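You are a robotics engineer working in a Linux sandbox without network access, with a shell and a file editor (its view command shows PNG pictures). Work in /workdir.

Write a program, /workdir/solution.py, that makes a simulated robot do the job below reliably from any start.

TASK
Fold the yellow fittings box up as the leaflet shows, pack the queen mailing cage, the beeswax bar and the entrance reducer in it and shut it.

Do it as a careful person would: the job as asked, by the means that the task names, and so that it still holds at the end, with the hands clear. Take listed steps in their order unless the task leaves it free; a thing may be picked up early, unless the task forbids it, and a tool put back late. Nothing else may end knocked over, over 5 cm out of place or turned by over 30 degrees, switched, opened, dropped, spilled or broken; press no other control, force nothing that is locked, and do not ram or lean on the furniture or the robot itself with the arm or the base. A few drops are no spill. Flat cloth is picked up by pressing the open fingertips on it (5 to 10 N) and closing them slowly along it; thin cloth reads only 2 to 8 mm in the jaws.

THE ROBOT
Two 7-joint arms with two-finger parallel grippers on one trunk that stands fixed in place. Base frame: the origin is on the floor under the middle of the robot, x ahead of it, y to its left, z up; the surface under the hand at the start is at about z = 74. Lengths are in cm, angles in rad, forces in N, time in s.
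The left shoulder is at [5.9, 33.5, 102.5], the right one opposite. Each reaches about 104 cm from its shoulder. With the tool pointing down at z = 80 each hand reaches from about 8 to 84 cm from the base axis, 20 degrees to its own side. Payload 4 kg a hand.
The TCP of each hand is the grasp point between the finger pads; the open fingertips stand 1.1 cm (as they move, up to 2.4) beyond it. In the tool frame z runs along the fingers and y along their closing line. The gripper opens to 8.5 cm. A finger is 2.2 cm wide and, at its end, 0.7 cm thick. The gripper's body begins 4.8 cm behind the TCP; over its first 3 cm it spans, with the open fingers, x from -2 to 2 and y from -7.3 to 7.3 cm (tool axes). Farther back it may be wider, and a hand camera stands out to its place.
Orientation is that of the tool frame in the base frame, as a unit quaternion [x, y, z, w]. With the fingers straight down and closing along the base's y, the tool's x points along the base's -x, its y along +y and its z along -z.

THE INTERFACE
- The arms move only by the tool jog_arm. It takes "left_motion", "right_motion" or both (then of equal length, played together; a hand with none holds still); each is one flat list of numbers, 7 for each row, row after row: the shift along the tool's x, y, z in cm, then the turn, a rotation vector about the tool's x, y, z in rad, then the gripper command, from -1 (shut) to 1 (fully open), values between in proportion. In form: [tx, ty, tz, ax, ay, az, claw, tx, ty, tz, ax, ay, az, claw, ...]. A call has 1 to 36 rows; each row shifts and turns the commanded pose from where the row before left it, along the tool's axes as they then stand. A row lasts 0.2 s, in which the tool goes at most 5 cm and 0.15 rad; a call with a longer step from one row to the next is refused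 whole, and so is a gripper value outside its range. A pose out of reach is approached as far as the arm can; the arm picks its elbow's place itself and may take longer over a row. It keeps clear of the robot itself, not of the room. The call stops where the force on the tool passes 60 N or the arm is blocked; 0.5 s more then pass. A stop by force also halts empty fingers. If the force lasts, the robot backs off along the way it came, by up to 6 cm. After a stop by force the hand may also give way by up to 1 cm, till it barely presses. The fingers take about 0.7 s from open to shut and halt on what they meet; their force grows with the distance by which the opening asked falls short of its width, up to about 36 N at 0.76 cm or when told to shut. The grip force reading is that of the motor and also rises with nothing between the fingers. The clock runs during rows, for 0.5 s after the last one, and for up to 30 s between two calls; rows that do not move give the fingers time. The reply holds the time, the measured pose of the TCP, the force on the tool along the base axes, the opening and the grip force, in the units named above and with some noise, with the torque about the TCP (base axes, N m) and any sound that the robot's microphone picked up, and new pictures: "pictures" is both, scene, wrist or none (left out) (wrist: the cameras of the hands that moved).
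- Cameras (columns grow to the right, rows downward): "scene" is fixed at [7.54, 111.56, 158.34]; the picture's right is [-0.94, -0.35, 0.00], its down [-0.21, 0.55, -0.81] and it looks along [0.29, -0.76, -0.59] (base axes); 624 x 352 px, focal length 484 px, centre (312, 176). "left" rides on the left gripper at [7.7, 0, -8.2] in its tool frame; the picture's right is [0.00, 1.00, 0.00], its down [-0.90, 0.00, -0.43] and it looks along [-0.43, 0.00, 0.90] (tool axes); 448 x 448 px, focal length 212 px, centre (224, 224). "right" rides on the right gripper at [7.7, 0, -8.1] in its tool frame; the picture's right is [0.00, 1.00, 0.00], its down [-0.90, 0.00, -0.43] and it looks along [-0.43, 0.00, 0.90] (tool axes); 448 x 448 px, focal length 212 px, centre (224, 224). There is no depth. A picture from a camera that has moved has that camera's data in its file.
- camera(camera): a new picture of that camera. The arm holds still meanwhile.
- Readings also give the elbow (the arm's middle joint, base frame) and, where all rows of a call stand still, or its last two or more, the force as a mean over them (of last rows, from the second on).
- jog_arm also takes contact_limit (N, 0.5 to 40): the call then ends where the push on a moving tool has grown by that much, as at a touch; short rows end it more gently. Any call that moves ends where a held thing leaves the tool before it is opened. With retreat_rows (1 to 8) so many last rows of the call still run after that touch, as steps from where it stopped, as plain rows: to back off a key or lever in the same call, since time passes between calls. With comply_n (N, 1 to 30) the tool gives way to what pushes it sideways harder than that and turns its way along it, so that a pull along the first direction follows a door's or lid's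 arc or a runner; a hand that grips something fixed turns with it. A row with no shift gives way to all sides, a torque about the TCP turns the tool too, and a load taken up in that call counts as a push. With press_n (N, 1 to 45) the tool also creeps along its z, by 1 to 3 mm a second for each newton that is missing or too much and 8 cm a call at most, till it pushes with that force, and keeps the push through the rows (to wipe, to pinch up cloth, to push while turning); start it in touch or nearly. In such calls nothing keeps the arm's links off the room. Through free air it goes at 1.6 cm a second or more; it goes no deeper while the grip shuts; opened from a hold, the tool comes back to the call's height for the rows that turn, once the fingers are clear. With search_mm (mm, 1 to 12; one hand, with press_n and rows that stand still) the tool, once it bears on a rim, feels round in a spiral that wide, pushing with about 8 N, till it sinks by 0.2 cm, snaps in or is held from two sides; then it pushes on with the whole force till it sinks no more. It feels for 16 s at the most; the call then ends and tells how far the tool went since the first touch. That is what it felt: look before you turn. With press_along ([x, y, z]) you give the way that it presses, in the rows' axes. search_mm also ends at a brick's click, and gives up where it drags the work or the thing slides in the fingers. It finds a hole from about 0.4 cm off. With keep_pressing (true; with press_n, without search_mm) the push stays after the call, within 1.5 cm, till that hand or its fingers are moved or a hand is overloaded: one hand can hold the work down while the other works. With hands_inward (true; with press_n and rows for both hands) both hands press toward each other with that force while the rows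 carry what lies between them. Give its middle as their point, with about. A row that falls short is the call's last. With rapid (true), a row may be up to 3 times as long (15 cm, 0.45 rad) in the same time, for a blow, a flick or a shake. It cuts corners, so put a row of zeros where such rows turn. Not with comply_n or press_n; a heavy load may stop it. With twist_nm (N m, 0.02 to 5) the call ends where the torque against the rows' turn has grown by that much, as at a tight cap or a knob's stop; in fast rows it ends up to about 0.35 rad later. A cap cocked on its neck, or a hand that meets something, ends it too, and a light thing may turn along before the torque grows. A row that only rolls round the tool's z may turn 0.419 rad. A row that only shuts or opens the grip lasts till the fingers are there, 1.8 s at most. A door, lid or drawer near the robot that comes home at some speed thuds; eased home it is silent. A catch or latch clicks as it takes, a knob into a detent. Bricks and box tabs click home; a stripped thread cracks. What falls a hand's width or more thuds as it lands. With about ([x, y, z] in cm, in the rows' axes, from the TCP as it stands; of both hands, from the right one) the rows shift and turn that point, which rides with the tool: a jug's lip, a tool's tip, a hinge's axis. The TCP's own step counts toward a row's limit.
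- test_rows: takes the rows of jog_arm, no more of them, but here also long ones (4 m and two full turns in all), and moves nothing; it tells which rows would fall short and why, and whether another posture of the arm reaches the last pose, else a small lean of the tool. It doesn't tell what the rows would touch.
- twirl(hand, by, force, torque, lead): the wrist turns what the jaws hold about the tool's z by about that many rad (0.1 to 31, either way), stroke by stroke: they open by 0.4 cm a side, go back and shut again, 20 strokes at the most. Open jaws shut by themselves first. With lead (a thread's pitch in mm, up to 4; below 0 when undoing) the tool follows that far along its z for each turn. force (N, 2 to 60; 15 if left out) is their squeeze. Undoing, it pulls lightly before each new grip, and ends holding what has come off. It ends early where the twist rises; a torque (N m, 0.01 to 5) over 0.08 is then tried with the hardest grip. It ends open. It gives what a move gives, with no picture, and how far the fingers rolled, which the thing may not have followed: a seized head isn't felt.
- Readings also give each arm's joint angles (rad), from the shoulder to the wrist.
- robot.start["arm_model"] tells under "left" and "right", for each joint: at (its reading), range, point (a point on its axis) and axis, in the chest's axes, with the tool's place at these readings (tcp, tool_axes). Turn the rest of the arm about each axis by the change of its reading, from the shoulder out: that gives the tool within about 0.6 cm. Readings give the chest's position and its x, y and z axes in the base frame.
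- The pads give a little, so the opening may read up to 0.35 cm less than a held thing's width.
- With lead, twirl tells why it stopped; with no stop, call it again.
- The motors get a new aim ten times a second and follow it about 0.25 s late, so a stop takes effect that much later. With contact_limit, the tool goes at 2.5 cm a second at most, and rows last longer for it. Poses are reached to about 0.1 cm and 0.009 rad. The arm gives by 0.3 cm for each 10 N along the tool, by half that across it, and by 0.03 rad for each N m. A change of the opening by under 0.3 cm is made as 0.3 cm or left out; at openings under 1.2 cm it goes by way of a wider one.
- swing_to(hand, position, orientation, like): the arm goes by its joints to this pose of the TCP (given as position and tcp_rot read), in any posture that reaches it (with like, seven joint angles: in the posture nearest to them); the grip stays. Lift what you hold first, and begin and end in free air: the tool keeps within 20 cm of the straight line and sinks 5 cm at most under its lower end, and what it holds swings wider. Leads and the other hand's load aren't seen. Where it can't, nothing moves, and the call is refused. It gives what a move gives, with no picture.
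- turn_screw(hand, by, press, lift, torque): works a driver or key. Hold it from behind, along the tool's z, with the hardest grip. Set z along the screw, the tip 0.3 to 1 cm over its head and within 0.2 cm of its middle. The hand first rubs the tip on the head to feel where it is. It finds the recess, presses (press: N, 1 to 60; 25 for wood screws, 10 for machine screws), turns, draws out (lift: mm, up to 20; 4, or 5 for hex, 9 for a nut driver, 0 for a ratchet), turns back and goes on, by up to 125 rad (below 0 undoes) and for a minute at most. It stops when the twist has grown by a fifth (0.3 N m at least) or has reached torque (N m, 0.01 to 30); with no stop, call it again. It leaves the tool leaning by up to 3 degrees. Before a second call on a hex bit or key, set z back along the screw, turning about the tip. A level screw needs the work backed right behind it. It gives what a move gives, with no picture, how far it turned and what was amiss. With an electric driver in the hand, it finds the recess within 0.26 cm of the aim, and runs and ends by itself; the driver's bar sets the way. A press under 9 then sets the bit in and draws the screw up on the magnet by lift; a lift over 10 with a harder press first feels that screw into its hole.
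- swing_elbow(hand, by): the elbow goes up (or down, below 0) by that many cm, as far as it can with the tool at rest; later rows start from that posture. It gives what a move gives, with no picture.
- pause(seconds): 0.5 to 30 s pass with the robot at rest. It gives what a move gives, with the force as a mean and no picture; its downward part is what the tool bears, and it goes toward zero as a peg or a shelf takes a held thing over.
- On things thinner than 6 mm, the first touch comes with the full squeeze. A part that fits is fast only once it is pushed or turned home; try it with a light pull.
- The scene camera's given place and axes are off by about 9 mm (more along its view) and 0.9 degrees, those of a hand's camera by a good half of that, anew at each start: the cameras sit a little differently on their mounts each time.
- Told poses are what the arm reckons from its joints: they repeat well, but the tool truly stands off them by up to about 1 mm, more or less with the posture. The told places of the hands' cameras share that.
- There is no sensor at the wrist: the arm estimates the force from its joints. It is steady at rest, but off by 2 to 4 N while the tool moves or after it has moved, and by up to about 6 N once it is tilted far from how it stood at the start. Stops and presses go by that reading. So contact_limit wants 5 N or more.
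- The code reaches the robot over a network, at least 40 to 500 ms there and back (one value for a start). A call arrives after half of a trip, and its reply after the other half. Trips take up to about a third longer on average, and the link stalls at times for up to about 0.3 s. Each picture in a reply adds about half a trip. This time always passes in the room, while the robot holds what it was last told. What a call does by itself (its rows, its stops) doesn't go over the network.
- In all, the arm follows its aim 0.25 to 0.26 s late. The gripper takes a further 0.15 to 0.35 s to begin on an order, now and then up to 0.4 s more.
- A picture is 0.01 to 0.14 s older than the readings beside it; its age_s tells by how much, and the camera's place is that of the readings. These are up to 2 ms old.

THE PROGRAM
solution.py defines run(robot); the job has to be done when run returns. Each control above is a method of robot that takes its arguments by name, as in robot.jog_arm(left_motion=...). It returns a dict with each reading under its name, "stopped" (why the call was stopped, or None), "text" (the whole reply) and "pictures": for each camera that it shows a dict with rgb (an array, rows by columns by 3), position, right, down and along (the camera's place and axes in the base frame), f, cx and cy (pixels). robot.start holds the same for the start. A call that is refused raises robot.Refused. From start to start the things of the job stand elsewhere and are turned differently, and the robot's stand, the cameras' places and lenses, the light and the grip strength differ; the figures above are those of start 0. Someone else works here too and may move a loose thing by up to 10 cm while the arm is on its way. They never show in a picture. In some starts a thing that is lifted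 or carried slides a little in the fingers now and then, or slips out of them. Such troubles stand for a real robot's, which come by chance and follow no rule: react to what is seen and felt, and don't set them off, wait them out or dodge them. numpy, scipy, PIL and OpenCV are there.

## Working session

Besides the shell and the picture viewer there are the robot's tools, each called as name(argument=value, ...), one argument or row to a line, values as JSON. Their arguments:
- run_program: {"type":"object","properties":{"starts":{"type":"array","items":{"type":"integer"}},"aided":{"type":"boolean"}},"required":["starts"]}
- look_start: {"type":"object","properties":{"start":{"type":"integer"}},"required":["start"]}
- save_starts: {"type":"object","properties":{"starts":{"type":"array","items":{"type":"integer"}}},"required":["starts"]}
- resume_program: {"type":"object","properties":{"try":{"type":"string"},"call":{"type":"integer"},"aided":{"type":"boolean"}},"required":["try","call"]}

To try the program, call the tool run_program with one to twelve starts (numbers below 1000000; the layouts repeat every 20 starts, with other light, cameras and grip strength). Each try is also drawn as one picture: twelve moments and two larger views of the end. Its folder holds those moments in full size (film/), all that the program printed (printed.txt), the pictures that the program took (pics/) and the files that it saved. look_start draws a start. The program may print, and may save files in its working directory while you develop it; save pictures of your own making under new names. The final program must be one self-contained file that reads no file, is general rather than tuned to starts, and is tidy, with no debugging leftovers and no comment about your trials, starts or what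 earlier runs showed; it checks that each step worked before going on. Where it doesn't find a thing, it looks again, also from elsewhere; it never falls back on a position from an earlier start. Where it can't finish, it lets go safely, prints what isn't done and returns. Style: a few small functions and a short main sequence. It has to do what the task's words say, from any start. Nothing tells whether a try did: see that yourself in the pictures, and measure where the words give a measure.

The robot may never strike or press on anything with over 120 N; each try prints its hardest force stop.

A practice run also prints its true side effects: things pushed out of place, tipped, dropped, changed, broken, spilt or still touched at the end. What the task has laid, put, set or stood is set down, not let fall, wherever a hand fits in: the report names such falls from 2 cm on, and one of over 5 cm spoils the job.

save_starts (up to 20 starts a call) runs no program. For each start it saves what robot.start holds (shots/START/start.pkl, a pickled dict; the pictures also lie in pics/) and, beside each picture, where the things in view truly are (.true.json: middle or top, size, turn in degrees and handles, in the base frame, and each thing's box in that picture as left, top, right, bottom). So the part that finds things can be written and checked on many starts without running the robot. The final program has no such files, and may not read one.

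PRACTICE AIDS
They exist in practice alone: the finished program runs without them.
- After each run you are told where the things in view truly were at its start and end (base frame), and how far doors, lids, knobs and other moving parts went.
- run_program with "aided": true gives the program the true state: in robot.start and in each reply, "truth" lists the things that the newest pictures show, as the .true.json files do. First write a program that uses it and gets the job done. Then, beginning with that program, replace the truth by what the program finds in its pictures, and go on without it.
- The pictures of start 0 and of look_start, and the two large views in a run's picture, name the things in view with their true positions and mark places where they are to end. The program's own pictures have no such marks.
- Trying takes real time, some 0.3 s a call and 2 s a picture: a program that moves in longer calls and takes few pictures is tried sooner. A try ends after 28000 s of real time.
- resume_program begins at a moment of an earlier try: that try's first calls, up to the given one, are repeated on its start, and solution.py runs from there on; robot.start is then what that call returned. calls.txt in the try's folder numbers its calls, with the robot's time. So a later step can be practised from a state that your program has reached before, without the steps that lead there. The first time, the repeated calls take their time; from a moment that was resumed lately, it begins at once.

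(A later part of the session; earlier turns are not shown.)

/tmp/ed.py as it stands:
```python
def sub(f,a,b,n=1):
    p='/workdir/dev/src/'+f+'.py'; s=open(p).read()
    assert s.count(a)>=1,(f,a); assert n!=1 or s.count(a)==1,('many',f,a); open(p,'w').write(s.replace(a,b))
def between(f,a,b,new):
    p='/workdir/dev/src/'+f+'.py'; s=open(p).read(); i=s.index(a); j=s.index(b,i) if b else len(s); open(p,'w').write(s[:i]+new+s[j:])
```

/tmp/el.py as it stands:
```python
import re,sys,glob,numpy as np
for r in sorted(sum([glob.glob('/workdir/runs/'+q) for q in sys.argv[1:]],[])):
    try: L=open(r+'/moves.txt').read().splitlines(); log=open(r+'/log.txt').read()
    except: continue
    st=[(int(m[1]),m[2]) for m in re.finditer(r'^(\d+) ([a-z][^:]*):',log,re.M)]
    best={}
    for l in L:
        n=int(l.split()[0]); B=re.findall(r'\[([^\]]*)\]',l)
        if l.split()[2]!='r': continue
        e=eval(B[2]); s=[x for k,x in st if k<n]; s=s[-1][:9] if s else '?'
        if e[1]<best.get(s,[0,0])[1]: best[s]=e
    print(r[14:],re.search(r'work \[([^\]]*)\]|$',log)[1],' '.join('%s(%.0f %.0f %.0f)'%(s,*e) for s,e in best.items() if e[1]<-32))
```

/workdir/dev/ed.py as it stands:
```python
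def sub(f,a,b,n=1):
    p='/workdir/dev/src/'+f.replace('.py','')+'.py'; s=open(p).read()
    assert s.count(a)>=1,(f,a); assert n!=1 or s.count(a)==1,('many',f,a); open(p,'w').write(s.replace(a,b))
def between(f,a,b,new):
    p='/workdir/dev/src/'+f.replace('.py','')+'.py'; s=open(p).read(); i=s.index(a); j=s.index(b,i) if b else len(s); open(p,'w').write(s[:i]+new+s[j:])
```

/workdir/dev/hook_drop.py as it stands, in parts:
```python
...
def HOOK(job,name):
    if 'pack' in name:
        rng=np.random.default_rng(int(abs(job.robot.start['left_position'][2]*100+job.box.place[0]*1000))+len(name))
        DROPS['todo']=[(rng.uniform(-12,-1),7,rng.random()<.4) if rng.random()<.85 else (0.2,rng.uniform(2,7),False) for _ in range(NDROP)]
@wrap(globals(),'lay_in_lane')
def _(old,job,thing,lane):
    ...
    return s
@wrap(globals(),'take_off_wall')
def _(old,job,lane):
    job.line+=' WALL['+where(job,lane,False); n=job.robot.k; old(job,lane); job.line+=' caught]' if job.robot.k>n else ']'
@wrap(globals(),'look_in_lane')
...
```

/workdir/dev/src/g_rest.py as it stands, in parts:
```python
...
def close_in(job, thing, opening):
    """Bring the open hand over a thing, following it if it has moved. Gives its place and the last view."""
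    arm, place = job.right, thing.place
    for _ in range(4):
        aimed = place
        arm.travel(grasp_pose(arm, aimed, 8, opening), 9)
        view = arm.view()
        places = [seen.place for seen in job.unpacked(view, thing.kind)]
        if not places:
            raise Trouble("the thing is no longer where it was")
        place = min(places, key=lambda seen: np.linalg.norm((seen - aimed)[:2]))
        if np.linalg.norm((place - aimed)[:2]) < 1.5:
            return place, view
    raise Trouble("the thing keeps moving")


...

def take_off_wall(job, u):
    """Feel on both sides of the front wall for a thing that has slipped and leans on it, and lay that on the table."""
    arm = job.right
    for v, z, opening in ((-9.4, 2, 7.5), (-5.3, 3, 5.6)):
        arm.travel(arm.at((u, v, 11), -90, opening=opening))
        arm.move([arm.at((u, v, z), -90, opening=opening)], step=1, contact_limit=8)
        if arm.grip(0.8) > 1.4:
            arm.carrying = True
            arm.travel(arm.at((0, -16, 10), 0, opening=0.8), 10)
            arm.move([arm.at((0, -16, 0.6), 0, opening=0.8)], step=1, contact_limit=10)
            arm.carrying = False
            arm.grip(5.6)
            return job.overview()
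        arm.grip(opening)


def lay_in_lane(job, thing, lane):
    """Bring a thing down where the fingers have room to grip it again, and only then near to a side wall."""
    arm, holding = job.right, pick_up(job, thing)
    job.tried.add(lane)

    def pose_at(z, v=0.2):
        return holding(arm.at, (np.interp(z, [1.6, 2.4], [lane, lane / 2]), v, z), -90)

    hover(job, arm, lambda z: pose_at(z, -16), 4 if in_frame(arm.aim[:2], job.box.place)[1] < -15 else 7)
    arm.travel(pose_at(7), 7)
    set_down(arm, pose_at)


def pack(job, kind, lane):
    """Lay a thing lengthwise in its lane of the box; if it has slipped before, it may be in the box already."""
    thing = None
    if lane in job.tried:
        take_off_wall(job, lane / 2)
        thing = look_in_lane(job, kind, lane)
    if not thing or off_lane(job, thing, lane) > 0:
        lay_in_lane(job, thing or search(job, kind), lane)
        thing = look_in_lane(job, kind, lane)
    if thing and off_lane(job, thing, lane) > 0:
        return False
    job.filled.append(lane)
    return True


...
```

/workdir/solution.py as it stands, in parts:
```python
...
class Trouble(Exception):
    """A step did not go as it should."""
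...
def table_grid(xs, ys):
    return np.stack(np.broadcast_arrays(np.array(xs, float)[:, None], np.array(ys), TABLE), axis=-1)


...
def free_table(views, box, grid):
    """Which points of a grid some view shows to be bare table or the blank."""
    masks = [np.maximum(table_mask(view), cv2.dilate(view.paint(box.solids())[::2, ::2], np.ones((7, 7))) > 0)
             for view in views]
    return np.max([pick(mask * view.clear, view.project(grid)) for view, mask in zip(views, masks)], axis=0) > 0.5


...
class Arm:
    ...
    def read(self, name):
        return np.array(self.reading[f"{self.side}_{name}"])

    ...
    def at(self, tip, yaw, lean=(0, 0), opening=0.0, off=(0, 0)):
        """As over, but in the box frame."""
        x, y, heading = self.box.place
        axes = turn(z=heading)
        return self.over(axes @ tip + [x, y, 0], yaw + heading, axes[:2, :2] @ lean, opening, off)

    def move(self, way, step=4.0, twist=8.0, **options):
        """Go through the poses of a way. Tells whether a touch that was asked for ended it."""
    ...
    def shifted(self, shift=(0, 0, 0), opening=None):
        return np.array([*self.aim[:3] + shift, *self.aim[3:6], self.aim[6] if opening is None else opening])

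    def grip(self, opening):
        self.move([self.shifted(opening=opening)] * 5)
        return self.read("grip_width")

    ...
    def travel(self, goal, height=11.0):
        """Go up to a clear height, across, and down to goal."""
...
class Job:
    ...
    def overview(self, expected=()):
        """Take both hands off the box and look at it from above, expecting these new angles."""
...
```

View /tmp/m.png

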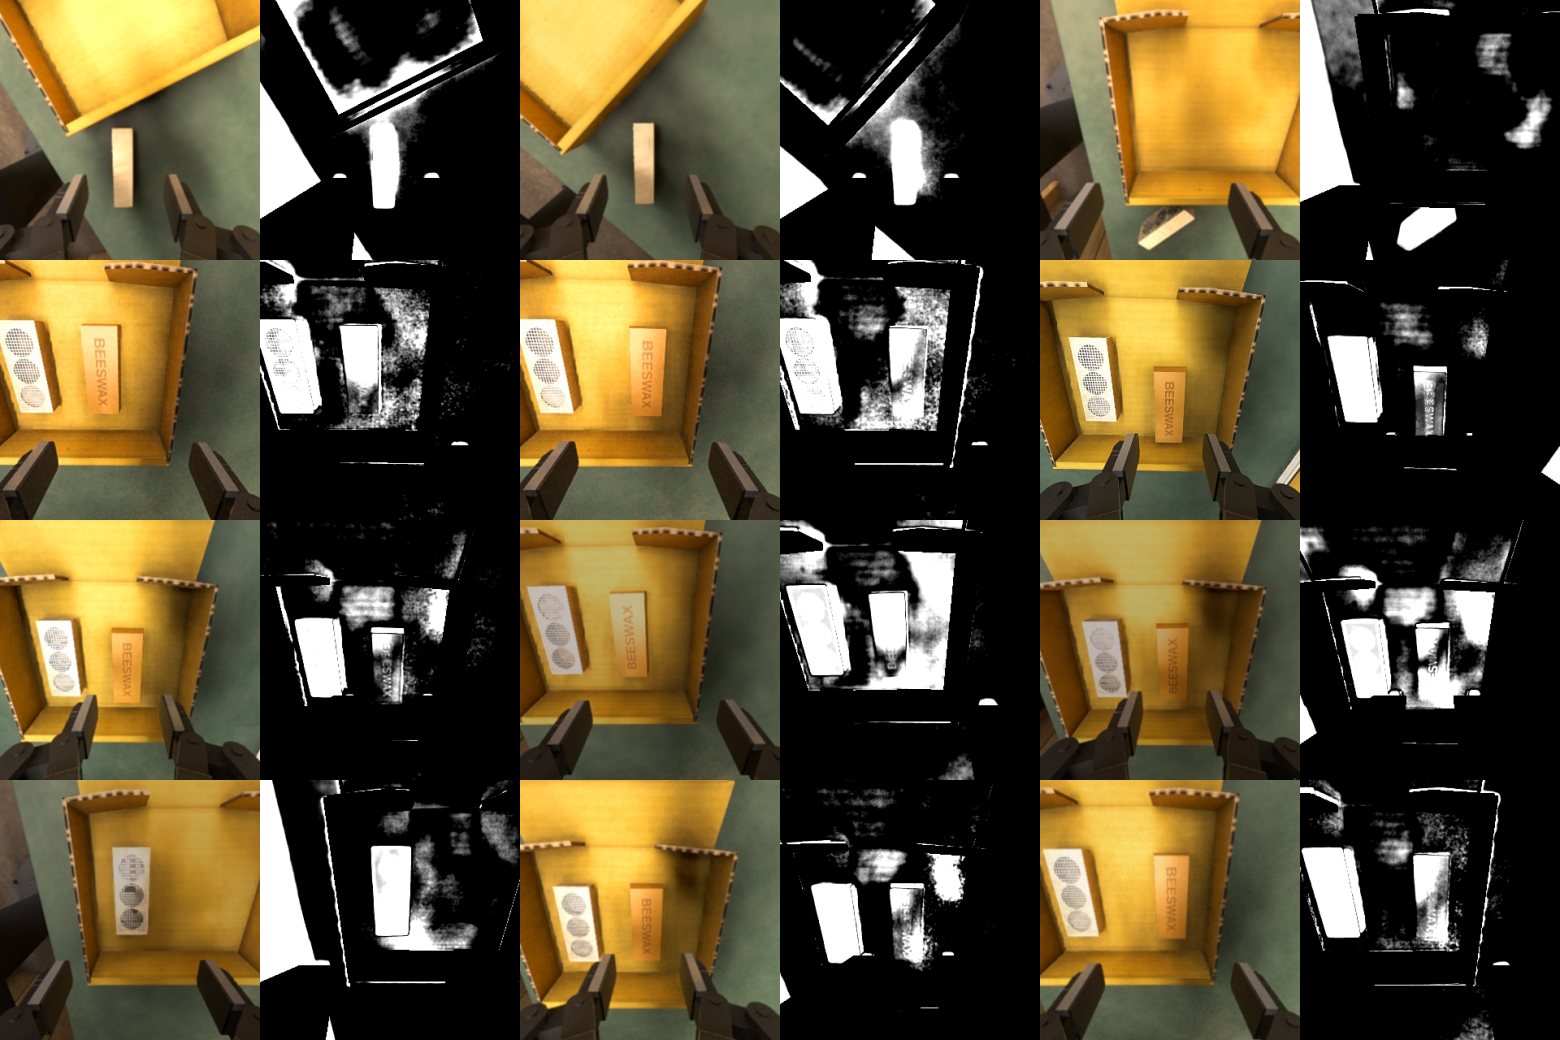

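```bash
cd /workdir; cat > /tmp/e.py <<'EOF'
exec(open('/workdir/dev/ed.py').read())
sub('g_rest.py','''        if not places:
            raise Trouble("the thing is no longer where it was")
        place = min(places, key=lambda seen: np.linalg.norm((seen - aimed)[:2]))
''','''        if not places and free_table([view], job.box, table_grid(aimed[:1], aimed[1:2])).all():
            raise Trouble("the thing is no longer where it was")
        place = min(places, key=lambda seen: np.linalg.norm((seen - aimed)[:2]), default=aimed)
''')
between('g_rest.py','def take_off_wall','def lay_in_lane','''def take_back(job, kind, u):
    """Feel for a thing that has slipped onto the front wall or into the box, and lay it on the table."""
    arm = job.right
    for v, z, opening in ((-9.4, 2, 7.5), (-5.3, 3, 5.6), (-1, 0.7, kind.width + 1.7)):
        arm.travel(arm.at((u, v, 11), -90, opening=opening))
        if arm.move([arm.at((u, v, z), -90, opening=opening)], step=1, contact_limit=8):
            arm.move([arm.shifted((0, 0, 0.8))])
        if arm.grip(0.8) > 1.4:
            arm.carrying = True
            arm.travel(arm.at((0, -16, 10), 0, opening=0.8), 10)
            arm.move([arm.at((0, -16, 0.4), 0, opening=0.8)], step=1, contact_limit=10)
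            arm.carrying = False
            arm.grip(5.6)
            return job.overview()
        arm.grip(opening)


''')
sub('g_rest.py','take_off_wall(job, lane / 2)','take_back(job, kind, lane / 2)')
s=open('/workdir/dev/hook_drop.py').read()
s=s.replace("'take_off_wall')\ndef _(old,job,lane):","'take_back')\ndef _(old,job,kind,lane):").replace("old(job,lane); job.line+=' caught]'","old(job,kind,lane); job.line+=' caught]'").replace("rng.uniform(-12,-1)","rng.uniform(-9,0)").replace("rng.random()<.85","rng.random()<.75")
open('/workdir/dev/hook_drop.py','w').write(s)
EOF
python3 /tmp/e.py; ls runs/072_start422/*.pk | tr '\n' ' '; dev/mk3 "'roll the front'" None None runs/072_start422/state_242.pk && cat dev/hook_drop.py >> solution.py
```

```text
runs/072_start422/state_0.pk runs/072_start422/state_120.pk runs/072_start422/state_173.pk runs/072_start422/state_214.pk runs/072_start422/state_242.pk runs/072_start422/state_43.pk runs/072_start422/state_75.pk runs/072_start422/state_8.pk 
```

resume_program(
  try="072_start422",
  call=242,
  aided=true,
)

```text
start 422: the program ran to its end; ended at 1905 s after 658 calls; force stops 0; side effects: entrance reducer was let fall 5 cm into its place; picture: runs/073_start422/film.png
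truly, at the start (base frame, cm): yellow fittings box middle [47.1, 25.6, 74.1], turned -9.0 degrees; queen mailing cage middle [42.2, -8.5, 75.0], turned 167.0 degrees; yellow fittings box inside top [47.1, 25.7, 74.3], turned -9.0 degrees; beeswax bar middle [42.8, 0.0, 74.9], turned 92.0 degrees; entrance reducer middle [63.9, -2.1, 74.9], turned -123.0 degrees; yellow fittings box back wall middle [48.7, 35.5, 74.1], turned to -0.0 degrees (shut 90.0, open 0.0); yellow fittings box right back ear middle [59.6, 33.7, 74.1], turned to 0.0 degrees (shut 90.0, open 0.0); yellow fittings box lid middle [50.3, 44.9, 74.1], turned to 0.0 degrees (shut 90.0, open 0.0); yellow fittings box right lid wing middle [60.2, 43.6, 74.1], turned to 0.0 degrees (shut 90.0, open 0.0); yellow fittings box right side middle [58.0, 23.8, 74.1], turned to 0.0 degrees (shut 90.0, open 0.0); yellow fittings box left back ear middle [37.8, 37.2, 74.1], turned to 0.0 degrees (shut 90.0, open 0.0); yellow fittings box left lid wing middle [40.4, 46.8, 74.1], turned to 0.0 degrees (shut 90.0, open 0.0); yellow fittings box lid flap middle [51.7, 53.9, 74.1], turned to 0.0 degrees (shut 90.0, open 0.0); yellow fittings box left side middle [36.2, 27.3, 74.1], turned to 0.0 degrees (shut 90.0, open 0.0); fittings box leaflet middle [80.0, 40.5, 87.3], turned -74.0 degrees; yellow fittings box inner wall middle [44.6, 10.2, 74.1], turned to 0.0 degrees (shut 90.0, open 0.0)
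truly, at the end (base frame, cm): yellow fittings box inside top [37.0, 20.2, 74.3], turned 0.0 degrees; yellow fittings box wall top middle [37.0, 12.7, 78.9], turned to 91.2 degrees (shut 90.0, open 0.0); yellow fittings box front wall middle [37.0, 12.3, 76.6], turned to 89.4 degrees (shut 90.0, open 0.0); yellow fittings box lid flap middle [37.0, 13.5, 76.8], turned to 86.1 degrees (shut 90.0, open 0.0); yellow fittings box inner wall middle [37.0, 13.1, 76.6], turned to 88.0 degrees (shut 90.0, open 0.0); yellow fittings box lid middle [37.0, 20.7, 78.8], turned to 93.5 degrees (shut 90.0, open 0.0); yellow fittings box back wall middle [37.0, 27.8, 76.6], turned to 87.4 degrees (shut 90.0, open 0.0); yellow fittings box right lid wing middle [45.3, 20.5, 77.0], turned to 87.9 degrees (shut 90.0, open 0.0); yellow fittings box right side middle [45.7, 20.0, 76.6], turned to 89.5 degrees (shut 90.0, open 0.0); yellow fittings box left lid wing middle [28.8, 20.5, 77.0], turned to 87.9 degrees (shut 90.0, open 0.0); yellow fittings box left side middle [28.4, 20.0, 76.6], turned to 89.5 degrees (shut 90.0, open 0.0); fittings box leaflet middle [80.0, 40.5, 87.3], turned -74.0 degrees
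truly, parts that move: yellow fittings box back wall turns from 90 (shut) to 0 (open) degrees: -0 at the start, -1.5 to 90.5 on the way, 87.4 at the end; yellow fittings box right back ear turns from 90 (shut) to 0 (open) degrees: 0 at the start, -70.9 to 90 on the way, 89.4 at the end; yellow fittings box lid turns from 90 (shut) to 0 (open) degrees: 0 at the start, -0.6 to 93.5 on the way, 93.5 at the end; yellow fittings box right lid wing turns from 90 (shut) to 0 (open) degrees: 0 at the start, 0 to 106.6 on the way, 87.9 at the end; yellow fittings box right side turns from 90 (shut) to 0 (open) degrees: 0 at the start, 0 to 158.8 on the way, 89.5 at the end; yellow fittings box left back ear turns from 90 (shut) to 0 (open) degrees: 0 at the start, -73.8 to 89.4 on the way, 89.4 at the end; yellow fittings box left lid wing turns from 90 (shut) to 0 (open) degrees: 0 at the start, -1.5 to 109.8 on the way, 87.9 at the end; yellow fittings box lid flap turns from 90 (shut) to 0 (open) degrees: 0 at the start, 0 to 98.4 on the way, 86.1 at the end
fold_front: stopped in row 17 (right hand): the arm was blocked (upper arm on something outside); the commanded pose is now the measured one
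letting go: stopped in row 3 (right hand): the arm was blocked (upper arm on something outside); the commanded pose is now the measured one
pack: the thing is not between the fingers
pack: drop 0.2 3.3 0
pack: drop 0.2 6.1 0
pack: drop -8.4 7.0 1
pack: drop -3.1 7.0 0
pack: drop 0.2 5.5 0
```

```bash
cd /workdir; cut -c1-220 runs/073*/log.txt; python3 /tmp/el.py '073*'
```

```text
   18 STOP stopped in row 17 (right hand): the arm was blocked (upper arm on something outside); the commanded pose is now the measured one
0 roll the front wall ov: => TROUBLE
  !! fold_front: stopped in row 17 (right hand): the arm was blocked (upper arm on something outside); the commanded pose is now the measured one
   22 STOP stopped in row 3 (right hand): the arm was blocked (upper arm on something outside); the commanded pose is now the measured one
  !! letting go: stopped in row 3 (right hand): the arm was blocked (upper arm on something outside); the commanded pose is now the measured one
   68 heard: click, click
30 roll the front wall ov: FW=2/16,WT=35/14(6 q0.76)
77 fold in the back ears: NBE=87(11 q0.75) FBE=86/84(11 q0.76)
107 raise the back wall: BW=27/26,LID=9/10(13 q0.78)
135 lay the lid back: BW=6,LID=4/5(15 q0.75)
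158 crease the flap: FLA=33/33(18 q0.88) FLA=49/51(20 q0.75)
199 crease the far wing: FW=31/32(23 q0.79) FW=88/89(25 q0.75)
236 crease the near wing: NW=23/26(28 q0.78) NW=88/90(30 q0.73)
278 stand the lid up: BW=26/27,LID=10/9(32 q0.71)
306 press the front wall h:
316 pack the queen mailing: 34:q0.2b0.2 35:q0.2b0.4 => TROUBLE
  !! pack: the thing is not between the fingers
338 pack the queen mailing: 37:q0.2b0.5 38:q0.2 => TROUBLE
  !! pack: drop 0.2 3.3 0
362 pack the queen mailing: WALL[ q(-0.1 0.3 z1.3 a0 t0) caught] 42: LANE[none |] 43:q0.3b0.2 44:q0.3 => TROUBLE
  !! pack: drop 0.2 6.1 0
417 pack the queen mailing: WALL[ q(-0.1 0.2 z1.3 a-2 t0) caught] 48: LANE[none |] 49:q0.3b0.2 50:q0.3 52:q0.2 LANE[-0.2 0.2 ok | q(-0.3 0.0 z1.3 a-0 t0)]
467 pack the beeswax bar: 53:b0.5 54:b0.3 => TROUBLE
  !! pack: drop -8.4 7.0 1
490 pack the beeswax bar: WALL[ b(0.3 -10.4 z3.7 a0 t46) caught] 58:q0.3b!36,5 LANE[none |] 59:b0.2 60:b0.2 => TROUBLE
  !! pack: drop -3.1 7.0 0
533 pack the beeswax bar: WALL[ b(0.0 -2.5 z1.2 a0 t0) caught] 64:q0.3b!38,5 LANE[none |] 65:b0.2 66:b0.3 68:q0.3b0.2 LANE[0.3 0.2 ok | b(0.1 0.1 z1.2 a-0 t0)]
582 pack the entrance redu: 69: 70:e0.1 71:e0.1 => TROUBLE
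  !! pack: drop 0.2 5.5 0
609 pack the entrance redu: WALL[ e(0.1 0.2 z1.2 a1 t0)] 74:e0.2 LANE[0.4 0.2 ok | e(0.1 0.2 z1.2 a1 t0)]
629 shut the lid: BW=24,LID=11/9(76 q0.67) BW=87/87,LID=95/94(77 q0.91) NW=84(77 q0.91) FW=63/88(77 q0.91)
DONE
t 1904 rms [0.03 0.11 0.19]
073_start422 None roll the (31 -38 136)
```

```bash
cd /workdir; awk '$1>=609 && $1<=629' runs/073*/moves.txt | cut -c1-80; awk '$1>=322 && $1<=330' runs/073*/moves.txt | cut -c1-80
```

```text
610 travel r tip [-0.09 -9.53 10.99] F [-0. -0. -1.] w 7.53  [13.4, -4.1, 132.21
612 travel r tip [-0.1  -9.63 10.99] F [-0.  1. -1.] w 7.53  [20.3, -9.9, 134.6]
613 take_back r tip [-0.15 -9.65  1.97] F [0. 1. 0.] w 7.53  [22.8, -6.7, 130.7]
614 grip r tip [-0.12 -9.65  1.  ] F [-0.  1.  1.] w 0.88  [22.69, -6.7, 130.71]
615 grip r tip [-0.12 -9.65  1.95] F [0. 1. 1.] w 7.53  [22.69, -6.7, 130.71] [1
616 rise r tip [-0.08 -9.69 10.99] F [-0.  1. -1.] w 7.53  [20.3, -9.99, 134.69]
617 travel r tip [-0.09 -5.38 10.96] F [-0.  1. -1.] w 5.65  [20.5, -7.61, 132.8
618 take_back r tip [-0.1  -5.41  2.95] F [-1.  1.  0.] w 5.65  [22.31, -5.2, 12
619 grip r tip [-0.03 -5.37  2.57] F [-0.  1.  0.] w 0.72  [22.4, -5.22, 129.5] 
620 grip r tip [-0.03 -5.37  3.  ] F [-0.  1.  0.] w 5.55  [22.4, -5.22, 129.5] 
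621 rise r tip [-0.05 -5.45 11.06] F [-0.  1. -1.] w 5.55  [20.48, -7.79, 132.92
622 travel r tip [-0.06 -1.08 10.91] F [-1.  0. -0.] w 3.55  [20.91, -5.19, 130.
623 take_back r tip [-0.05 -1.02  1.57] F [0. 1. 0.] w 3.55 touch [22.2, -2.49, 
624 take_back r tip [-0.11 -1.05  2.42] F [ 0.  1. -0.] w 3.55  [22.0, -2.7, 126
625 grip r tip [-0.08 -1.06  2.31] F [ 0.  1. -0.] w 0.75  [22.0, -2.7, 126.91] 
626 grip r tip [-0.09 -1.07  2.43] F [ 0.  1. -0.] w 3.65  [22.0, -2.7, 126.91] 
627 rise r tip [-0.12 -1.06  8.93] F [-1.  1. -2.] w 3.65  [21.1, -4.71, 129.7] 
628 travel r tip [-0.05 -3.16  9.05] F [-0.  1. -1.] w 8.53  [21.2, -5.48, 130.4
322 travel r tip [  4.85 -28.48   9.  ] F [-0.  2.  0.] w 5.53  [20.3, -15.39, 1
323 travel r tip [  4.86 -28.48   8.03] F [-0.  2. -0.] w 5.53  [20.89, -15.01, 
325 pick_up r tip [  5.19 -28.46   5.9 ] F [-1.  1.  0.] w 5.53  [22.08, -13.91,
326 pick_up r tip [  5.3  -28.45   0.58] F [-0.  1.  1.] w 5.53  [25.1, -12.09, 
327 grip r tip [  5.29 -28.45   0.21] F [-0.  1.  1.] w 2.73  [25.1, -12.09, 133
328 grip r tip [  5.29 -28.45   0.16] F [-0.  1.  1.] w 1.20  [25.1, -12.09, 133
329 grip r tip [  5.29 -28.45   0.16] F [-0.  1.  1.] w 0.40  [25.1, -12.09, 133
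330 let_go l tip [ 1.97 21.03 21.96] F [-0.  1.  1.] w 8.53  [11.78, 39.81, 143.
```

```bash
cd /workdir; cat > /tmp/e.py <<'EOF'
exec(open('/workdir/dev/ed.py').read())
sub('g_rest.py','kind.width + 1.7))','1.55 * kind.width))')
EOF
python3 /tmp/e.py; dev/mk3 && cat dev/hook_drop.py >> solution.py; sed -i 's/^NDROP=2/NDROP=1/' solution.py
```

```text
(no output)
```

run_program(
  starts=[430,431,432,433,434,435,436,437,438,439],
  aided=true,
)

```text
start 430: the program ran to its end; ended at 1580 s after 752 calls; force stops 0; side effects: none; picture: runs/074_start430/film.png
truly, at the start (base frame, cm): yellow fittings box middle [53.2, 2.5, 74.1], turned -2.0 degrees; queen mailing cage middle [50.1, -25.2, 75.0], turned -111.0 degrees; yellow fittings box inside top [53.2, 2.6, 74.3], turned -2.0 degrees; beeswax bar middle [34.5, -13.0, 74.9], turned -53.0 degrees; entrance reducer middle [60.3, -26.2, 74.9], turned -124.0 degrees; yellow fittings box inner wall middle [52.7, -13.0, 74.1], turned to 0.0 degrees (shut 90.0, open 0.0); yellow fittings box wall top middle [52.8, -10.3, 74.1], turned to -0.0 degrees (shut 90.0, open 0.0); yellow fittings box front wall middle [52.9, -7.6, 74.1], turned to -0.0 degrees (shut 90.0, open 0.0); yellow fittings box left side middle [42.2, 2.9, 74.1], turned to 0.0 degrees (shut 90.0, open 0.0); yellow fittings box left back ear middle [42.6, 12.9, 74.1], turned to 0.0 degrees (shut 90.0, open 0.0); yellow fittings box right front ear middle [63.9, -8.2, 74.1], turned to -0.0 degrees (shut 90.0, open 0.0); yellow fittings box back wall middle [53.6, 12.5, 74.1], turned to -0.0 degrees (shut 90.0, open 0.0); yellow fittings box left front ear middle [41.8, -7.4, 74.1], turned to -0.0 degrees (shut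 90.0, open 0.0); yellow fittings box left lid wing middle [43.9, 22.8, 74.1], turned to 0.0 degrees (shut 90.0, open 0.0); yellow fittings box lid middle [53.9, 22.1, 74.1], turned to 0.0 degrees (shut 90.0, open 0.0); yellow fittings box right side middle [64.3, 2.1, 74.1], turned to 0.0 degrees (shut 90.0, open 0.0)
truly, at the end (base frame, cm): yellow fittings box inside top [44.1, 15.2, 74.3], turned 0.0 degrees; yellow fittings box wall top middle [44.1, 7.6, 79.0], turned to 90.3 degrees (shut 90.0, open 0.0); yellow fittings box front wall middle [44.1, 7.3, 76.6], turned to 89.4 degrees (shut 90.0, open 0.0); yellow fittings box inner wall middle [44.1, 8.0, 76.6], turned to 88.8 degrees (shut 90.0, open 0.0); yellow fittings box lid flap middle [44.1, 8.5, 76.5], turned to 85.2 degrees (shut 90.0, open 0.0); yellow fittings box lid middle [44.1, 15.7, 78.7], turned to 94.4 degrees (shut 90.0, open 0.0); yellow fittings box back wall middle [44.2, 22.8, 76.6], turned to 87.5 degrees (shut 90.0, open 0.0); yellow fittings box right lid wing middle [52.4, 15.4, 76.9], turned to 88.2 degrees (shut 90.0, open 0.0); yellow fittings box right side middle [52.8, 15.0, 76.6], turned to 89.5 degrees (shut 90.0, open 0.0); yellow fittings box left lid wing middle [35.9, 15.5, 76.9], turned to 88.1 degrees (shut 90.0, open 0.0); yellow fittings box left side middle [35.5, 15.0, 76.6], turned to 89.5 degrees (shut 90.0, open 0.0); fittings box leaflet middle [77.1, 6.5, 87.3], turned -88.0 degrees; slotted separator middle [49.0, 73.5, 78.7], turned -90.0 degrees; follower board middle [54.0, 73.5, 81.7], turned -90.0 degrees; board rack middle [51.5, 73.5, 76.1], turned -90.0 degrees
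truly, parts that move: yellow fittings box inner wall turns from 90 (shut) to 0 (open) degrees: 0 at the start, 0 to 121.6 on the way, 88.8 at the end; yellow fittings box wall top turns from 90 (shut) to 0 (open) degrees: -0 at the start, -0 to 94.4 on the way, 90.3 at the end; yellow fittings box front wall turns from 90 (shut) to 0 (open) degrees: -0 at the start, -0.1 to 92.4 on the way, 89.4 at the end; yellow fittings box left side turns from 90 (shut) to 0 (open) degrees: 0 at the start, 0 to 159.3 on the way, 89.5 at the end; yellow fittings box left back ear turns from 90 (shut) to 0 (open) degrees: 0 at the start, -72.1 to 89.4 on the way, 89.4 at the end; yellow fittings box right front ear turns from 90 (shut) to 0 (open) degrees: -0 at the start, -73.3 to 105.9 on the way, 89.6 at the end; yellow fittings box back wall turns from 90 (shut) to 0 (open) degrees: -0 at the start, -1.8 to 90.5 on the way, 87.5 at the end; yellow fittings box left front ear turns from 90 (shut) to 0 (open) degrees: -0 at the start, -72.2 to 105.5 on the way, 89.6 at the end
pack: the thing is not between the fingers
pack: drop 0.2 6.6 0
pack: drop -7.0 7.0 0
pack: drop -3.4 7.0 1

start 431: the program ran to its end; ended at 1473 s after 732 calls; force stops 0; side effects: kit wax was dropped, not set down; queen mailing cage was let fall 4 cm into its place; beeswax bar was let fall 6 cm into its place; picture: runs/074_start431/film.png
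truly, at the start (base frame, cm): yellow fittings box middle [43.8, 11.0, 74.1], turned 28.0 degrees; queen mailing cage middle [42.5, -15.1, 75.0], turned -83.0 degrees; yellow fittings box inside top [43.8, 11.2, 74.3], turned 28.0 degrees; beeswax bar middle [62.2, -10.3, 74.9], turned -44.0 degrees; entrance reducer middle [52.9, -15.4, 74.9], turned -81.0 degrees; yellow fittings box right side middle [53.7, 16.2, 74.1], turned to 0.0 degrees (shut 90.0, open 0.0); yellow fittings box right back ear middle [49.0, 25.0, 74.1], turned to 0.0 degrees (shut 90.0, open 0.0); yellow fittings box right front ear middle [58.4, 7.1, 74.1], turned to -0.0 degrees (shut 90.0, open 0.0); yellow fittings box back wall middle [39.2, 20.0, 74.1], turned to -0.0 degrees (shut 90.0, open 0.0); yellow fittings box front wall middle [48.5, 2.1, 74.1], turned to -0.0 degrees (shut 90.0, open 0.0); yellow fittings box wall top middle [49.8, -0.3, 74.1], turned to -0.0 degrees (shut 90.0, open 0.0); yellow fittings box right lid wing middle [43.5, 33.3, 74.1], turned to 0.0 degrees (shut 90.0, open 0.0); fittings box leaflet middle [78.3, 18.5, 87.3], turned -97.0 degrees; yellow fittings box inner wall middle [51.0, -2.7, 74.1], turned to 0.0 degrees (shut 90.0, open 0.0); yellow fittings box lid middle [34.8, 28.4, 74.1], turned to -0.0 degrees (shut 90.0, open 0.0); yellow fittings box left side middle [34.0, 5.9, 74.1], turned to 0.0 degrees (shut 90.0, open 0.0)
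truly, at the end (base frame, cm): yellow fittings box inside top [43.8, 20.1, 74.3], turned 1.0 degrees; yellow fittings box wall top middle [43.9, 12.6, 79.0], turned to 88.2 degrees (shut 90.0, open 0.0); yellow fittings box front wall middle [43.9, 12.3, 76.6], turned to 89.4 degrees (shut 90.0, open 0.0); yellow fittings box inner wall middle [43.9, 13.0, 76.6], turned to 90.9 degrees (shut 90.0, open 0.0); yellow fittings box lid flap middle [43.9, 13.4, 76.4], turned to 85.0 degrees (shut 90.0, open 0.0); yellow fittings box lid middle [43.8, 20.7, 78.7], turned to 94.7 degrees (shut 90.0, open 0.0); yellow fittings box back wall middle [43.7, 27.7, 76.6], turned to 87.5 degrees (shut 90.0, open 0.0); yellow fittings box right side middle [52.4, 20.1, 76.6], turned to 89.6 degrees (shut 90.0, open 0.0); yellow fittings box right lid wing middle [52.0, 20.5, 76.8], turned to 88.4 degrees (shut 90.0, open 0.0); yellow fittings box left lid wing middle [35.5, 20.3, 76.8], turned to 88.4 degrees (shut 90.0, open 0.0); yellow fittings box left side middle [35.1, 19.9, 76.6], turned to 89.6 degrees (shut 90.0, open 0.0); fittings box leaflet middle [78.3, 18.5, 87.3], turned -97.0 degrees
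truly, parts that move: yellow fittings box right side turns from 90 (shut) to 0 (open) degrees: 0 at the start, 0 to 159.8 on the way, 89.6 at the end; yellow fittings box right back ear turns from 90 (shut) to 0 (open) degrees: 0 at the start, -73.5 to 90 on the way, 89.5 at the end; yellow fittings box right front ear turns from 90 (shut) to 0 (open) degrees: -0 at the start, -73.5 to 107 on the way, 89.6 at the end; yellow fittings box back wall turns from 90 (shut) to 0 (open) degrees: -0 at the start, -1.7 to 90.5 on the way, 87.5 at the end; yellow fittings box front wall turns from 90 (shut) to 0 (open) degrees: -0 at the start, -0.1 to 92.5 on the way, 89.4 at the end; yellow fittings box wall top turns from 90 (shut) to 0 (open) degrees: -0 at the start, -0 to 91.7 on the way, 88.2 at the end; yellow fittings box right lid wing turns from 90 (shut) to 0 (open) degrees: 0 at the start, 0 to 112.8 on the way, 88.4 at the end; yellow fittings box inner wall turns from 90 (shut) to 0 (open) degrees: 0 at the start, 0 to 120.1 on the way, 90.9 at the end
pack: drop -0.9 7.0 0
pack: drop -0.9 7.0 1
pack: drop -4.8 7.0 0

start 432: the program ran to its end; ended at 1627 s after 829 calls; force stops 0; side effects: kit cage was dropped, not set down; queen mailing cage was let fall 6 cm into its place; picture: runs/074_start432/film.png
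truly, at the start (base frame, cm): yellow fittings box middle [37.6, 18.3, 74.1], turned 23.0 degrees; queen mailing cage middle [27.5, -2.7, 75.0], turned -174.0 degrees; yellow fittings box inside top [37.5, 18.5, 74.3], turned 23.0 degrees; beeswax bar middle [44.5, -7.2, 74.9], turned 97.0 degrees; entrance reducer middle [55.9, 1.3, 74.9], turned -113.0 degrees; yellow fittings box right side middle [47.8, 22.6, 74.1], turned to 0.0 degrees (shut 90.0, open 0.0); yellow fittings box right back ear middle [43.9, 31.8, 74.1], turned to 0.0 degrees (shut 90.0, open 0.0); fittings box leaflet middle [68.3, 35.0, 87.3], turned -74.0 degrees; yellow fittings box right front ear middle [51.7, 13.1, 74.1], turned to -0.0 degrees (shut 90.0, open 0.0); yellow fittings box back wall middle [33.7, 27.6, 74.1], turned to -0.0 degrees (shut 90.0, open 0.0); yellow fittings box right lid wing middle [39.2, 40.6, 74.1], turned to 0.0 degrees (shut 90.0, open 0.0); yellow fittings box front wall middle [41.5, 9.0, 74.1], turned to -0.0 degrees (shut 90.0, open 0.0); yellow fittings box inner wall middle [43.6, 4.0, 74.1], turned to 0.0 degrees (shut 90.0, open 0.0); yellow fittings box wall top middle [42.5, 6.5, 74.1], turned to -0.0 degrees (shut 90.0, open 0.0); yellow fittings box lid middle [30.0, 36.4, 74.1], turned to 0.0 degrees (shut 90.0, open 0.0); yellow fittings box left front ear middle [31.4, 4.6, 74.1], turned to -0.0 degrees (shut 90.0, open 0.0)
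truly, at the end (base frame, cm): yellow fittings box inside top [37.1, 20.4, 74.3], turned 0.0 degrees; yellow fittings box wall top middle [37.0, 12.8, 79.0], turned to 88.7 degrees (shut 90.0, open 0.0); yellow fittings box front wall middle [37.0, 12.5, 76.6], turned to 89.4 degrees (shut 90.0, open 0.0); yellow fittings box inner wall middle [37.0, 13.2, 76.6], turned to 90.5 degrees (shut 90.0, open 0.0); yellow fittings box lid flap middle [37.0, 13.7, 76.6], turned to 85.5 degrees (shut 90.0, open 0.0); yellow fittings box back wall middle [37.1, 28.0, 76.6], turned to 87.5 degrees (shut 90.0, open 0.0); yellow fittings box lid middle [37.1, 20.9, 78.8], turned to 94.1 degrees (shut 90.0, open 0.0); yellow fittings box right side middle [45.7, 20.2, 76.6], turned to 89.5 degrees (shut 90.0, open 0.0); yellow fittings box left lid wing middle [28.8, 20.7, 76.9], turned to 88.3 degrees (shut 90.0, open 0.0); yellow fittings box left side middle [28.4, 20.2, 76.6], turned to 89.5 degrees (shut 90.0, open 0.0); fittings box leaflet middle [68.3, 35.0, 87.3], turned -74.0 degrees
truly, parts that move: yellow fittings box right side turns from 90 (shut) to 0 (open) degrees: 0 at the start, 0 to 158.6 on the way, 89.5 at the end; yellow fittings box right back ear turns from 90 (shut) to 0 (open) degrees: 0 at the start, -70.2 to 90.1 on the way, 89.5 at the end; yellow fittings box right front ear turns from 90 (shut) to 0 (open) degrees: -0 at the start, -70.3 to 105.4 on the way, 89.6 at the end; yellow fittings box back wall turns from 90 (shut) to 0 (open) degrees: -0 at the start, -1.4 to 90.5 on the way, 87.5 at the end; yellow fittings box right lid wing turns from 90 (shut) to 0 (open) degrees: 0 at the start, 0 to 109.2 on the way, 88.3 at the end; yellow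 fittings box front wall turns from 90 (shut) to 0 (open) degrees: -0 at the start, -0.1 to 92.5 on the way, 89.4 at the end; yellow fittings box inner wall turns from 90 (shut) to 0 (open) degrees: 0 at the start, 0 to 120.6 on the way, 90.5 at the end; yellow fittings box wall top turns from 90 (shut) to 0 (open) degrees: -0 at the start, -0 to 90.3 on the way, 88.7 at the end
pack: drop -3.1 7.0 0
pack: drop 0.2 2.7 0
pack: the thing is not between the fingers
pack: drop -8.2 7.0 0

start 433: the program ran to its end; ended at 1526 s after 778 calls; force stops 0; side effects: none; picture: runs/074_start433/film.png
truly, at the start (base frame, cm): yellow fittings box middle [42.0, 14.2, 74.1], turned 16.0 degrees; queen mailing cage middle [49.8, -12.6, 75.0], turned -171.0 degrees; yellow fittings box inside top [41.9, 14.4, 74.3], turned 16.0 degrees; beeswax bar middle [61.2, -16.7, 74.9], turned -165.0 degrees; entrance reducer middle [47.5, -7.2, 74.9], turned -179.0 degrees; yellow fittings box right side middle [52.6, 17.3, 74.1], turned to 0.0 degrees (shut 90.0, open 0.0); yellow fittings box right back ear middle [49.7, 26.9, 74.1], turned to 0.0 degrees (shut 90.0, open 0.0); yellow fittings box right front ear middle [55.5, 7.5, 74.1], turned to -0.0 degrees (shut 90.0, open 0.0); yellow fittings box back wall middle [39.1, 23.9, 74.1], turned to -0.0 degrees (shut 90.0, open 0.0); yellow fittings box front wall middle [44.8, 4.5, 74.1], turned to -0.0 degrees (shut 90.0, open 0.0); fittings box leaflet middle [74.0, 29.6, 87.3], turned -93.0 degrees; yellow fittings box wall top middle [45.6, 1.9, 74.1], turned to -0.0 degrees (shut 90.0, open 0.0); yellow fittings box inner wall middle [46.4, -0.7, 74.1], turned to 0.0 degrees (shut 90.0, open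 0.0); yellow fittings box right lid wing middle [46.0, 36.2, 74.1], turned to 0.0 degrees (shut 90.0, open 0.0); yellow fittings box left side middle [31.4, 11.1, 74.1], turned to 0.0 degrees (shut 90.0, open 0.0); yellow fittings box lid middle [36.4, 33.0, 74.1], turned to 0.0 degrees (shut 90.0, open 0.0)
truly, at the end (base frame, cm): yellow fittings box inside top [42.9, 20.1, 74.3], turned 0.0 degrees; yellow fittings box wall top middle [42.9, 12.6, 79.0], turned to 89.6 degrees (shut 90.0, open 0.0); yellow fittings box front wall middle [42.9, 12.2, 76.6], turned to 89.4 degrees (shut 90.0, open 0.0); yellow fittings box lid flap middle [42.9, 13.4, 76.4], turned to 84.7 degrees (shut 90.0, open 0.0); yellow fittings box lid middle [42.9, 20.6, 78.6], turned to 94.9 degrees (shut 90.0, open 0.0); yellow fittings box back wall middle [42.9, 27.7, 76.6], turned to 87.5 degrees (shut 90.0, open 0.0); yellow fittings box right side middle [51.6, 20.0, 76.6], turned to 89.6 degrees (shut 90.0, open 0.0); yellow fittings box right lid wing middle [51.2, 20.4, 76.8], turned to 88.1 degrees (shut 90.0, open 0.0); yellow fittings box left lid wing middle [34.7, 20.4, 76.8], turned to 88.3 degrees (shut 90.0, open 0.0); yellow fittings box left side middle [34.2, 19.9, 76.6], turned to 89.6 degrees (shut 90.0, open 0.0); fittings box leaflet middle [74.0, 29.6, 87.3], turned -93.0 degrees
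truly, parts that move: yellow fittings box right side turns from 90 (shut) to 0 (open) degrees: 0 at the start, 0 to 160.2 on the way, 89.6 at the end; yellow fittings box right back ear turns from 90 (shut) to 0 (open) degrees: 0 at the start, -74.9 to 90 on the way, 89.5 at the end; yellow fittings box right front ear turns from 90 (shut) to 0 (open) degrees: -0 at the start, -75 to 107 on the way, 89.6 at the end; yellow fittings box back wall turns from 90 (shut) to 0 (open) degrees: -0 at the start, -1.2 to 90.5 on the way, 87.5 at the end; yellow fittings box front wall turns from 90 (shut) to 0 (open) degrees: -0 at the start, -0.1 to 92.5 on the way, 89.4 at the end; yellow fittings box wall top turns from 90 (shut) to 0 (open) degrees: -0 at the start, -0 to 94.8 on the way, 89.6 at the end; yellow fittings box inner wall turns from 90 (shut) to 0 (open) degrees: 0 at the start, -1.7 to 119.1 on the way, 89.6 at the end; yellow fittings box right lid wing turns from 90 (shut) to 0 (open) degrees: 0 at the start, 0 to 109.5 on the way, 88.1 at the end
pack: stopped in row 13 (right hand): the held thing left the tool; the commanded pose is now the measured one
pack: drop -8.3 7.0 1
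pack: stopped in row 4 (right hand): the held thing left the tool; the commanded pose is now the measured one
pack: stopped in row 4 (right hand): the held thing left the tool; the commanded pose is now the measured one
pack: drop -2.0 7.0 0

start 434: the program ran to its end; ended at 1515 s after 748 calls; force stops 0; side effects: none; picture: runs/074_start434/film.png
truly, at the start (base frame, cm): yellow fittings box middle [42.9, 17.8, 74.1], turned -26.0 degrees; queen mailing cage middle [46.0, -13.7, 75.0], turned 101.0 degrees; yellow fittings box inside top [42.9, 17.9, 74.3], turned -26.0 degrees; beeswax bar middle [63.9, -2.9, 74.9], turned 176.0 degrees; entrance reducer middle [43.9, -1.2, 75.2], turned 69.0 degrees; yellow fittings box back wall middle [47.3, 26.8, 74.1], turned to -0.0 degrees (shut 90.0, open 0.0); yellow fittings box right back ear middle [57.2, 21.9, 74.1], turned to 0.0 degrees (shut 90.0, open 0.0); yellow fittings box right side middle [52.8, 12.9, 74.1], turned to 0.0 degrees (shut 90.0, open 0.0); yellow fittings box lid middle [51.5, 35.4, 74.1], turned to 0.0 degrees (shut 90.0, open 0.0); yellow fittings box right lid wing middle [60.6, 31.3, 74.1], turned to 0.0 degrees (shut 90.0, open 0.0); yellow fittings box left back ear middle [37.3, 31.6, 74.1], turned to 0.0 degrees (shut 90.0, open 0.0); yellow fittings box left side middle [32.9, 22.6, 74.1], turned to -0.0 degrees (shut 90.0, open 0.0); yellow fittings box front wall middle [38.5, 8.7, 74.1], turned to -0.0 degrees (shut 90.0, open 0.0); yellow fittings box left lid wing middle [42.6, 40.1, 74.1], turned to 0.0 degrees (shut 90.0, open 0.0); yellow fittings box right front ear middle [48.3, 3.7, 74.1], turned to -0.0 degrees (shut 90.0, open 0.0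); yellow fittings box wall top middle [37.3, 6.2, 74.1], turned to -0.0 degrees (shut 90.0, open 0.0)
truly, at the end (base frame, cm): yellow fittings box inside top [43.6, 20.1, 74.3], turned 0.0 degrees; yellow fittings box wall top middle [43.5, 12.5, 78.9], turned to 90.7 degrees (shut 90.0, open 0.0); yellow fittings box front wall middle [43.5, 12.2, 76.6], turned to 89.4 degrees (shut 90.0, open 0.0); yellow fittings box inner wall middle [43.5, 12.9, 76.6], turned to 88.5 degrees (shut 90.0, open 0.0); yellow fittings box lid flap middle [43.5, 13.4, 76.5], turned to 85.3 degrees (shut 90.0, open 0.0); yellow fittings box lid middle [43.6, 20.6, 78.7], turned to 94.4 degrees (shut 90.0, open 0.0); yellow fittings box back wall middle [43.6, 27.7, 76.6], turned to 87.5 degrees (shut 90.0, open 0.0); yellow fittings box right lid wing middle [51.8, 20.3, 76.9], turned to 88.1 degrees (shut 90.0, open 0.0); yellow fittings box right side middle [52.2, 19.9, 76.6], turned to 89.5 degrees (shut 90.0, open 0.0); yellow fittings box left lid wing middle [35.3, 20.4, 76.9], turned to 88.1 degrees (shut 90.0, open 0.0); yellow fittings box left side middle [34.9, 19.9, 76.6], turned to 89.5 degrees (shut 90.0, open 0.0); fittings box leaflet middle [82.5, 25.0, 87.3], turned -81.0 degrees
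truly, parts that move: yellow fittings box back wall turns from 90 (shut) to 0 (open) degrees: -0 at the start, -2.2 to 90.5 on the way, 87.5 at the end; yellow fittings box right back ear turns from 90 (shut) to 0 (open) degrees: 0 at the start, -73.8 to 90.1 on the way, 89.4 at the end; yellow fittings box right side turns from 90 (shut) to 0 (open) degrees: 0 at the start, 0 to 159.8 on the way, 89.5 at the end; yellow fittings box lid turns from 90 (shut) to 0 (open) degrees: 0 at the start, -1 to 94.4 on the way, 94.4 at the end; yellow fittings box right lid wing turns from 90 (shut) to 0 (open) degrees: 0 at the start, 0 to 108.7 on the way, 88.1 at the end; yellow fittings box left back ear turns from 90 (shut) to 0 (open) degrees: 0 at the start, -61 to 89.4 on the way, 89.4 at the end; yellow fittings box left side turns from 90 (shut) to 0 (open) degrees: -0 at the start, -0 to 156.5 on the way, 89.5 at the end; yellow fittings box front wall turns from 90 (shut) to 0 (open) degrees: -0 at the start, -0.1 to 92.5 on the way, 89.4 at the end
pack: drop -5.4 7.0 1
pack: drop 0.2 4.8 0
pack: drop -6.3 7.0 0

start 435: the program ran to its end; ended at 1375 s after 689 calls; force stops 0; side effects: kit cage was dropped, not set down; queen mailing cage was let fall 6 cm into its place; picture: runs/074_start435/film.png
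truly, at the start (base frame, cm): yellow fittings box middle [47.7, 9.1, 74.1], turned -17.0 degrees; queen mailing cage middle [34.6, -13.4, 75.0], turned -100.0 degrees; yellow fittings box inside top [47.8, 9.2, 74.3], turned -17.0 degrees; beeswax bar middle [48.8, -16.7, 74.9], turned -59.0 degrees; entrance reducer middle [72.4, -8.4, 74.9], turned -179.0 degrees; yellow fittings box back wall middle [50.6, 18.7, 74.1], turned to -0.0 degrees (shut 90.0, open 0.0); yellow fittings box lid middle [53.3, 27.9, 74.1], turned to 0.0 degrees (shut 90.0, open 0.0); yellow fittings box left back ear middle [40.0, 21.8, 74.1], turned to 0.0 degrees (shut 90.0, open 0.0); yellow fittings box right back ear middle [61.2, 15.5, 74.1], turned to 0.0 degrees (shut 90.0, open 0.0); yellow fittings box left lid wing middle [43.8, 31.0, 74.1], turned to 0.0 degrees (shut 90.0, open 0.0); yellow fittings box right lid wing middle [63.0, 25.3, 74.1], turned to 0.0 degrees (shut 90.0, open 0.0); yellow fittings box left side middle [37.1, 12.2, 74.1], turned to 0.0 degrees (shut 90.0, open 0.0); yellow fittings box right side middle [58.4, 5.9, 74.1], turned to 0.0 degrees (shut 90.0, open 0.0); yellow fittings box lid flap middle [55.9, 36.6, 74.1], turned to 0.0 degrees (shut 90.0, open 0.0); fittings box leaflet middle [80.1, 16.1, 87.3], turned -86.0 degrees; yellow fittings box front wall middle [44.9, -0.6, 74.1], turned to -0.0 degrees (shut 90.0, open 0.0)
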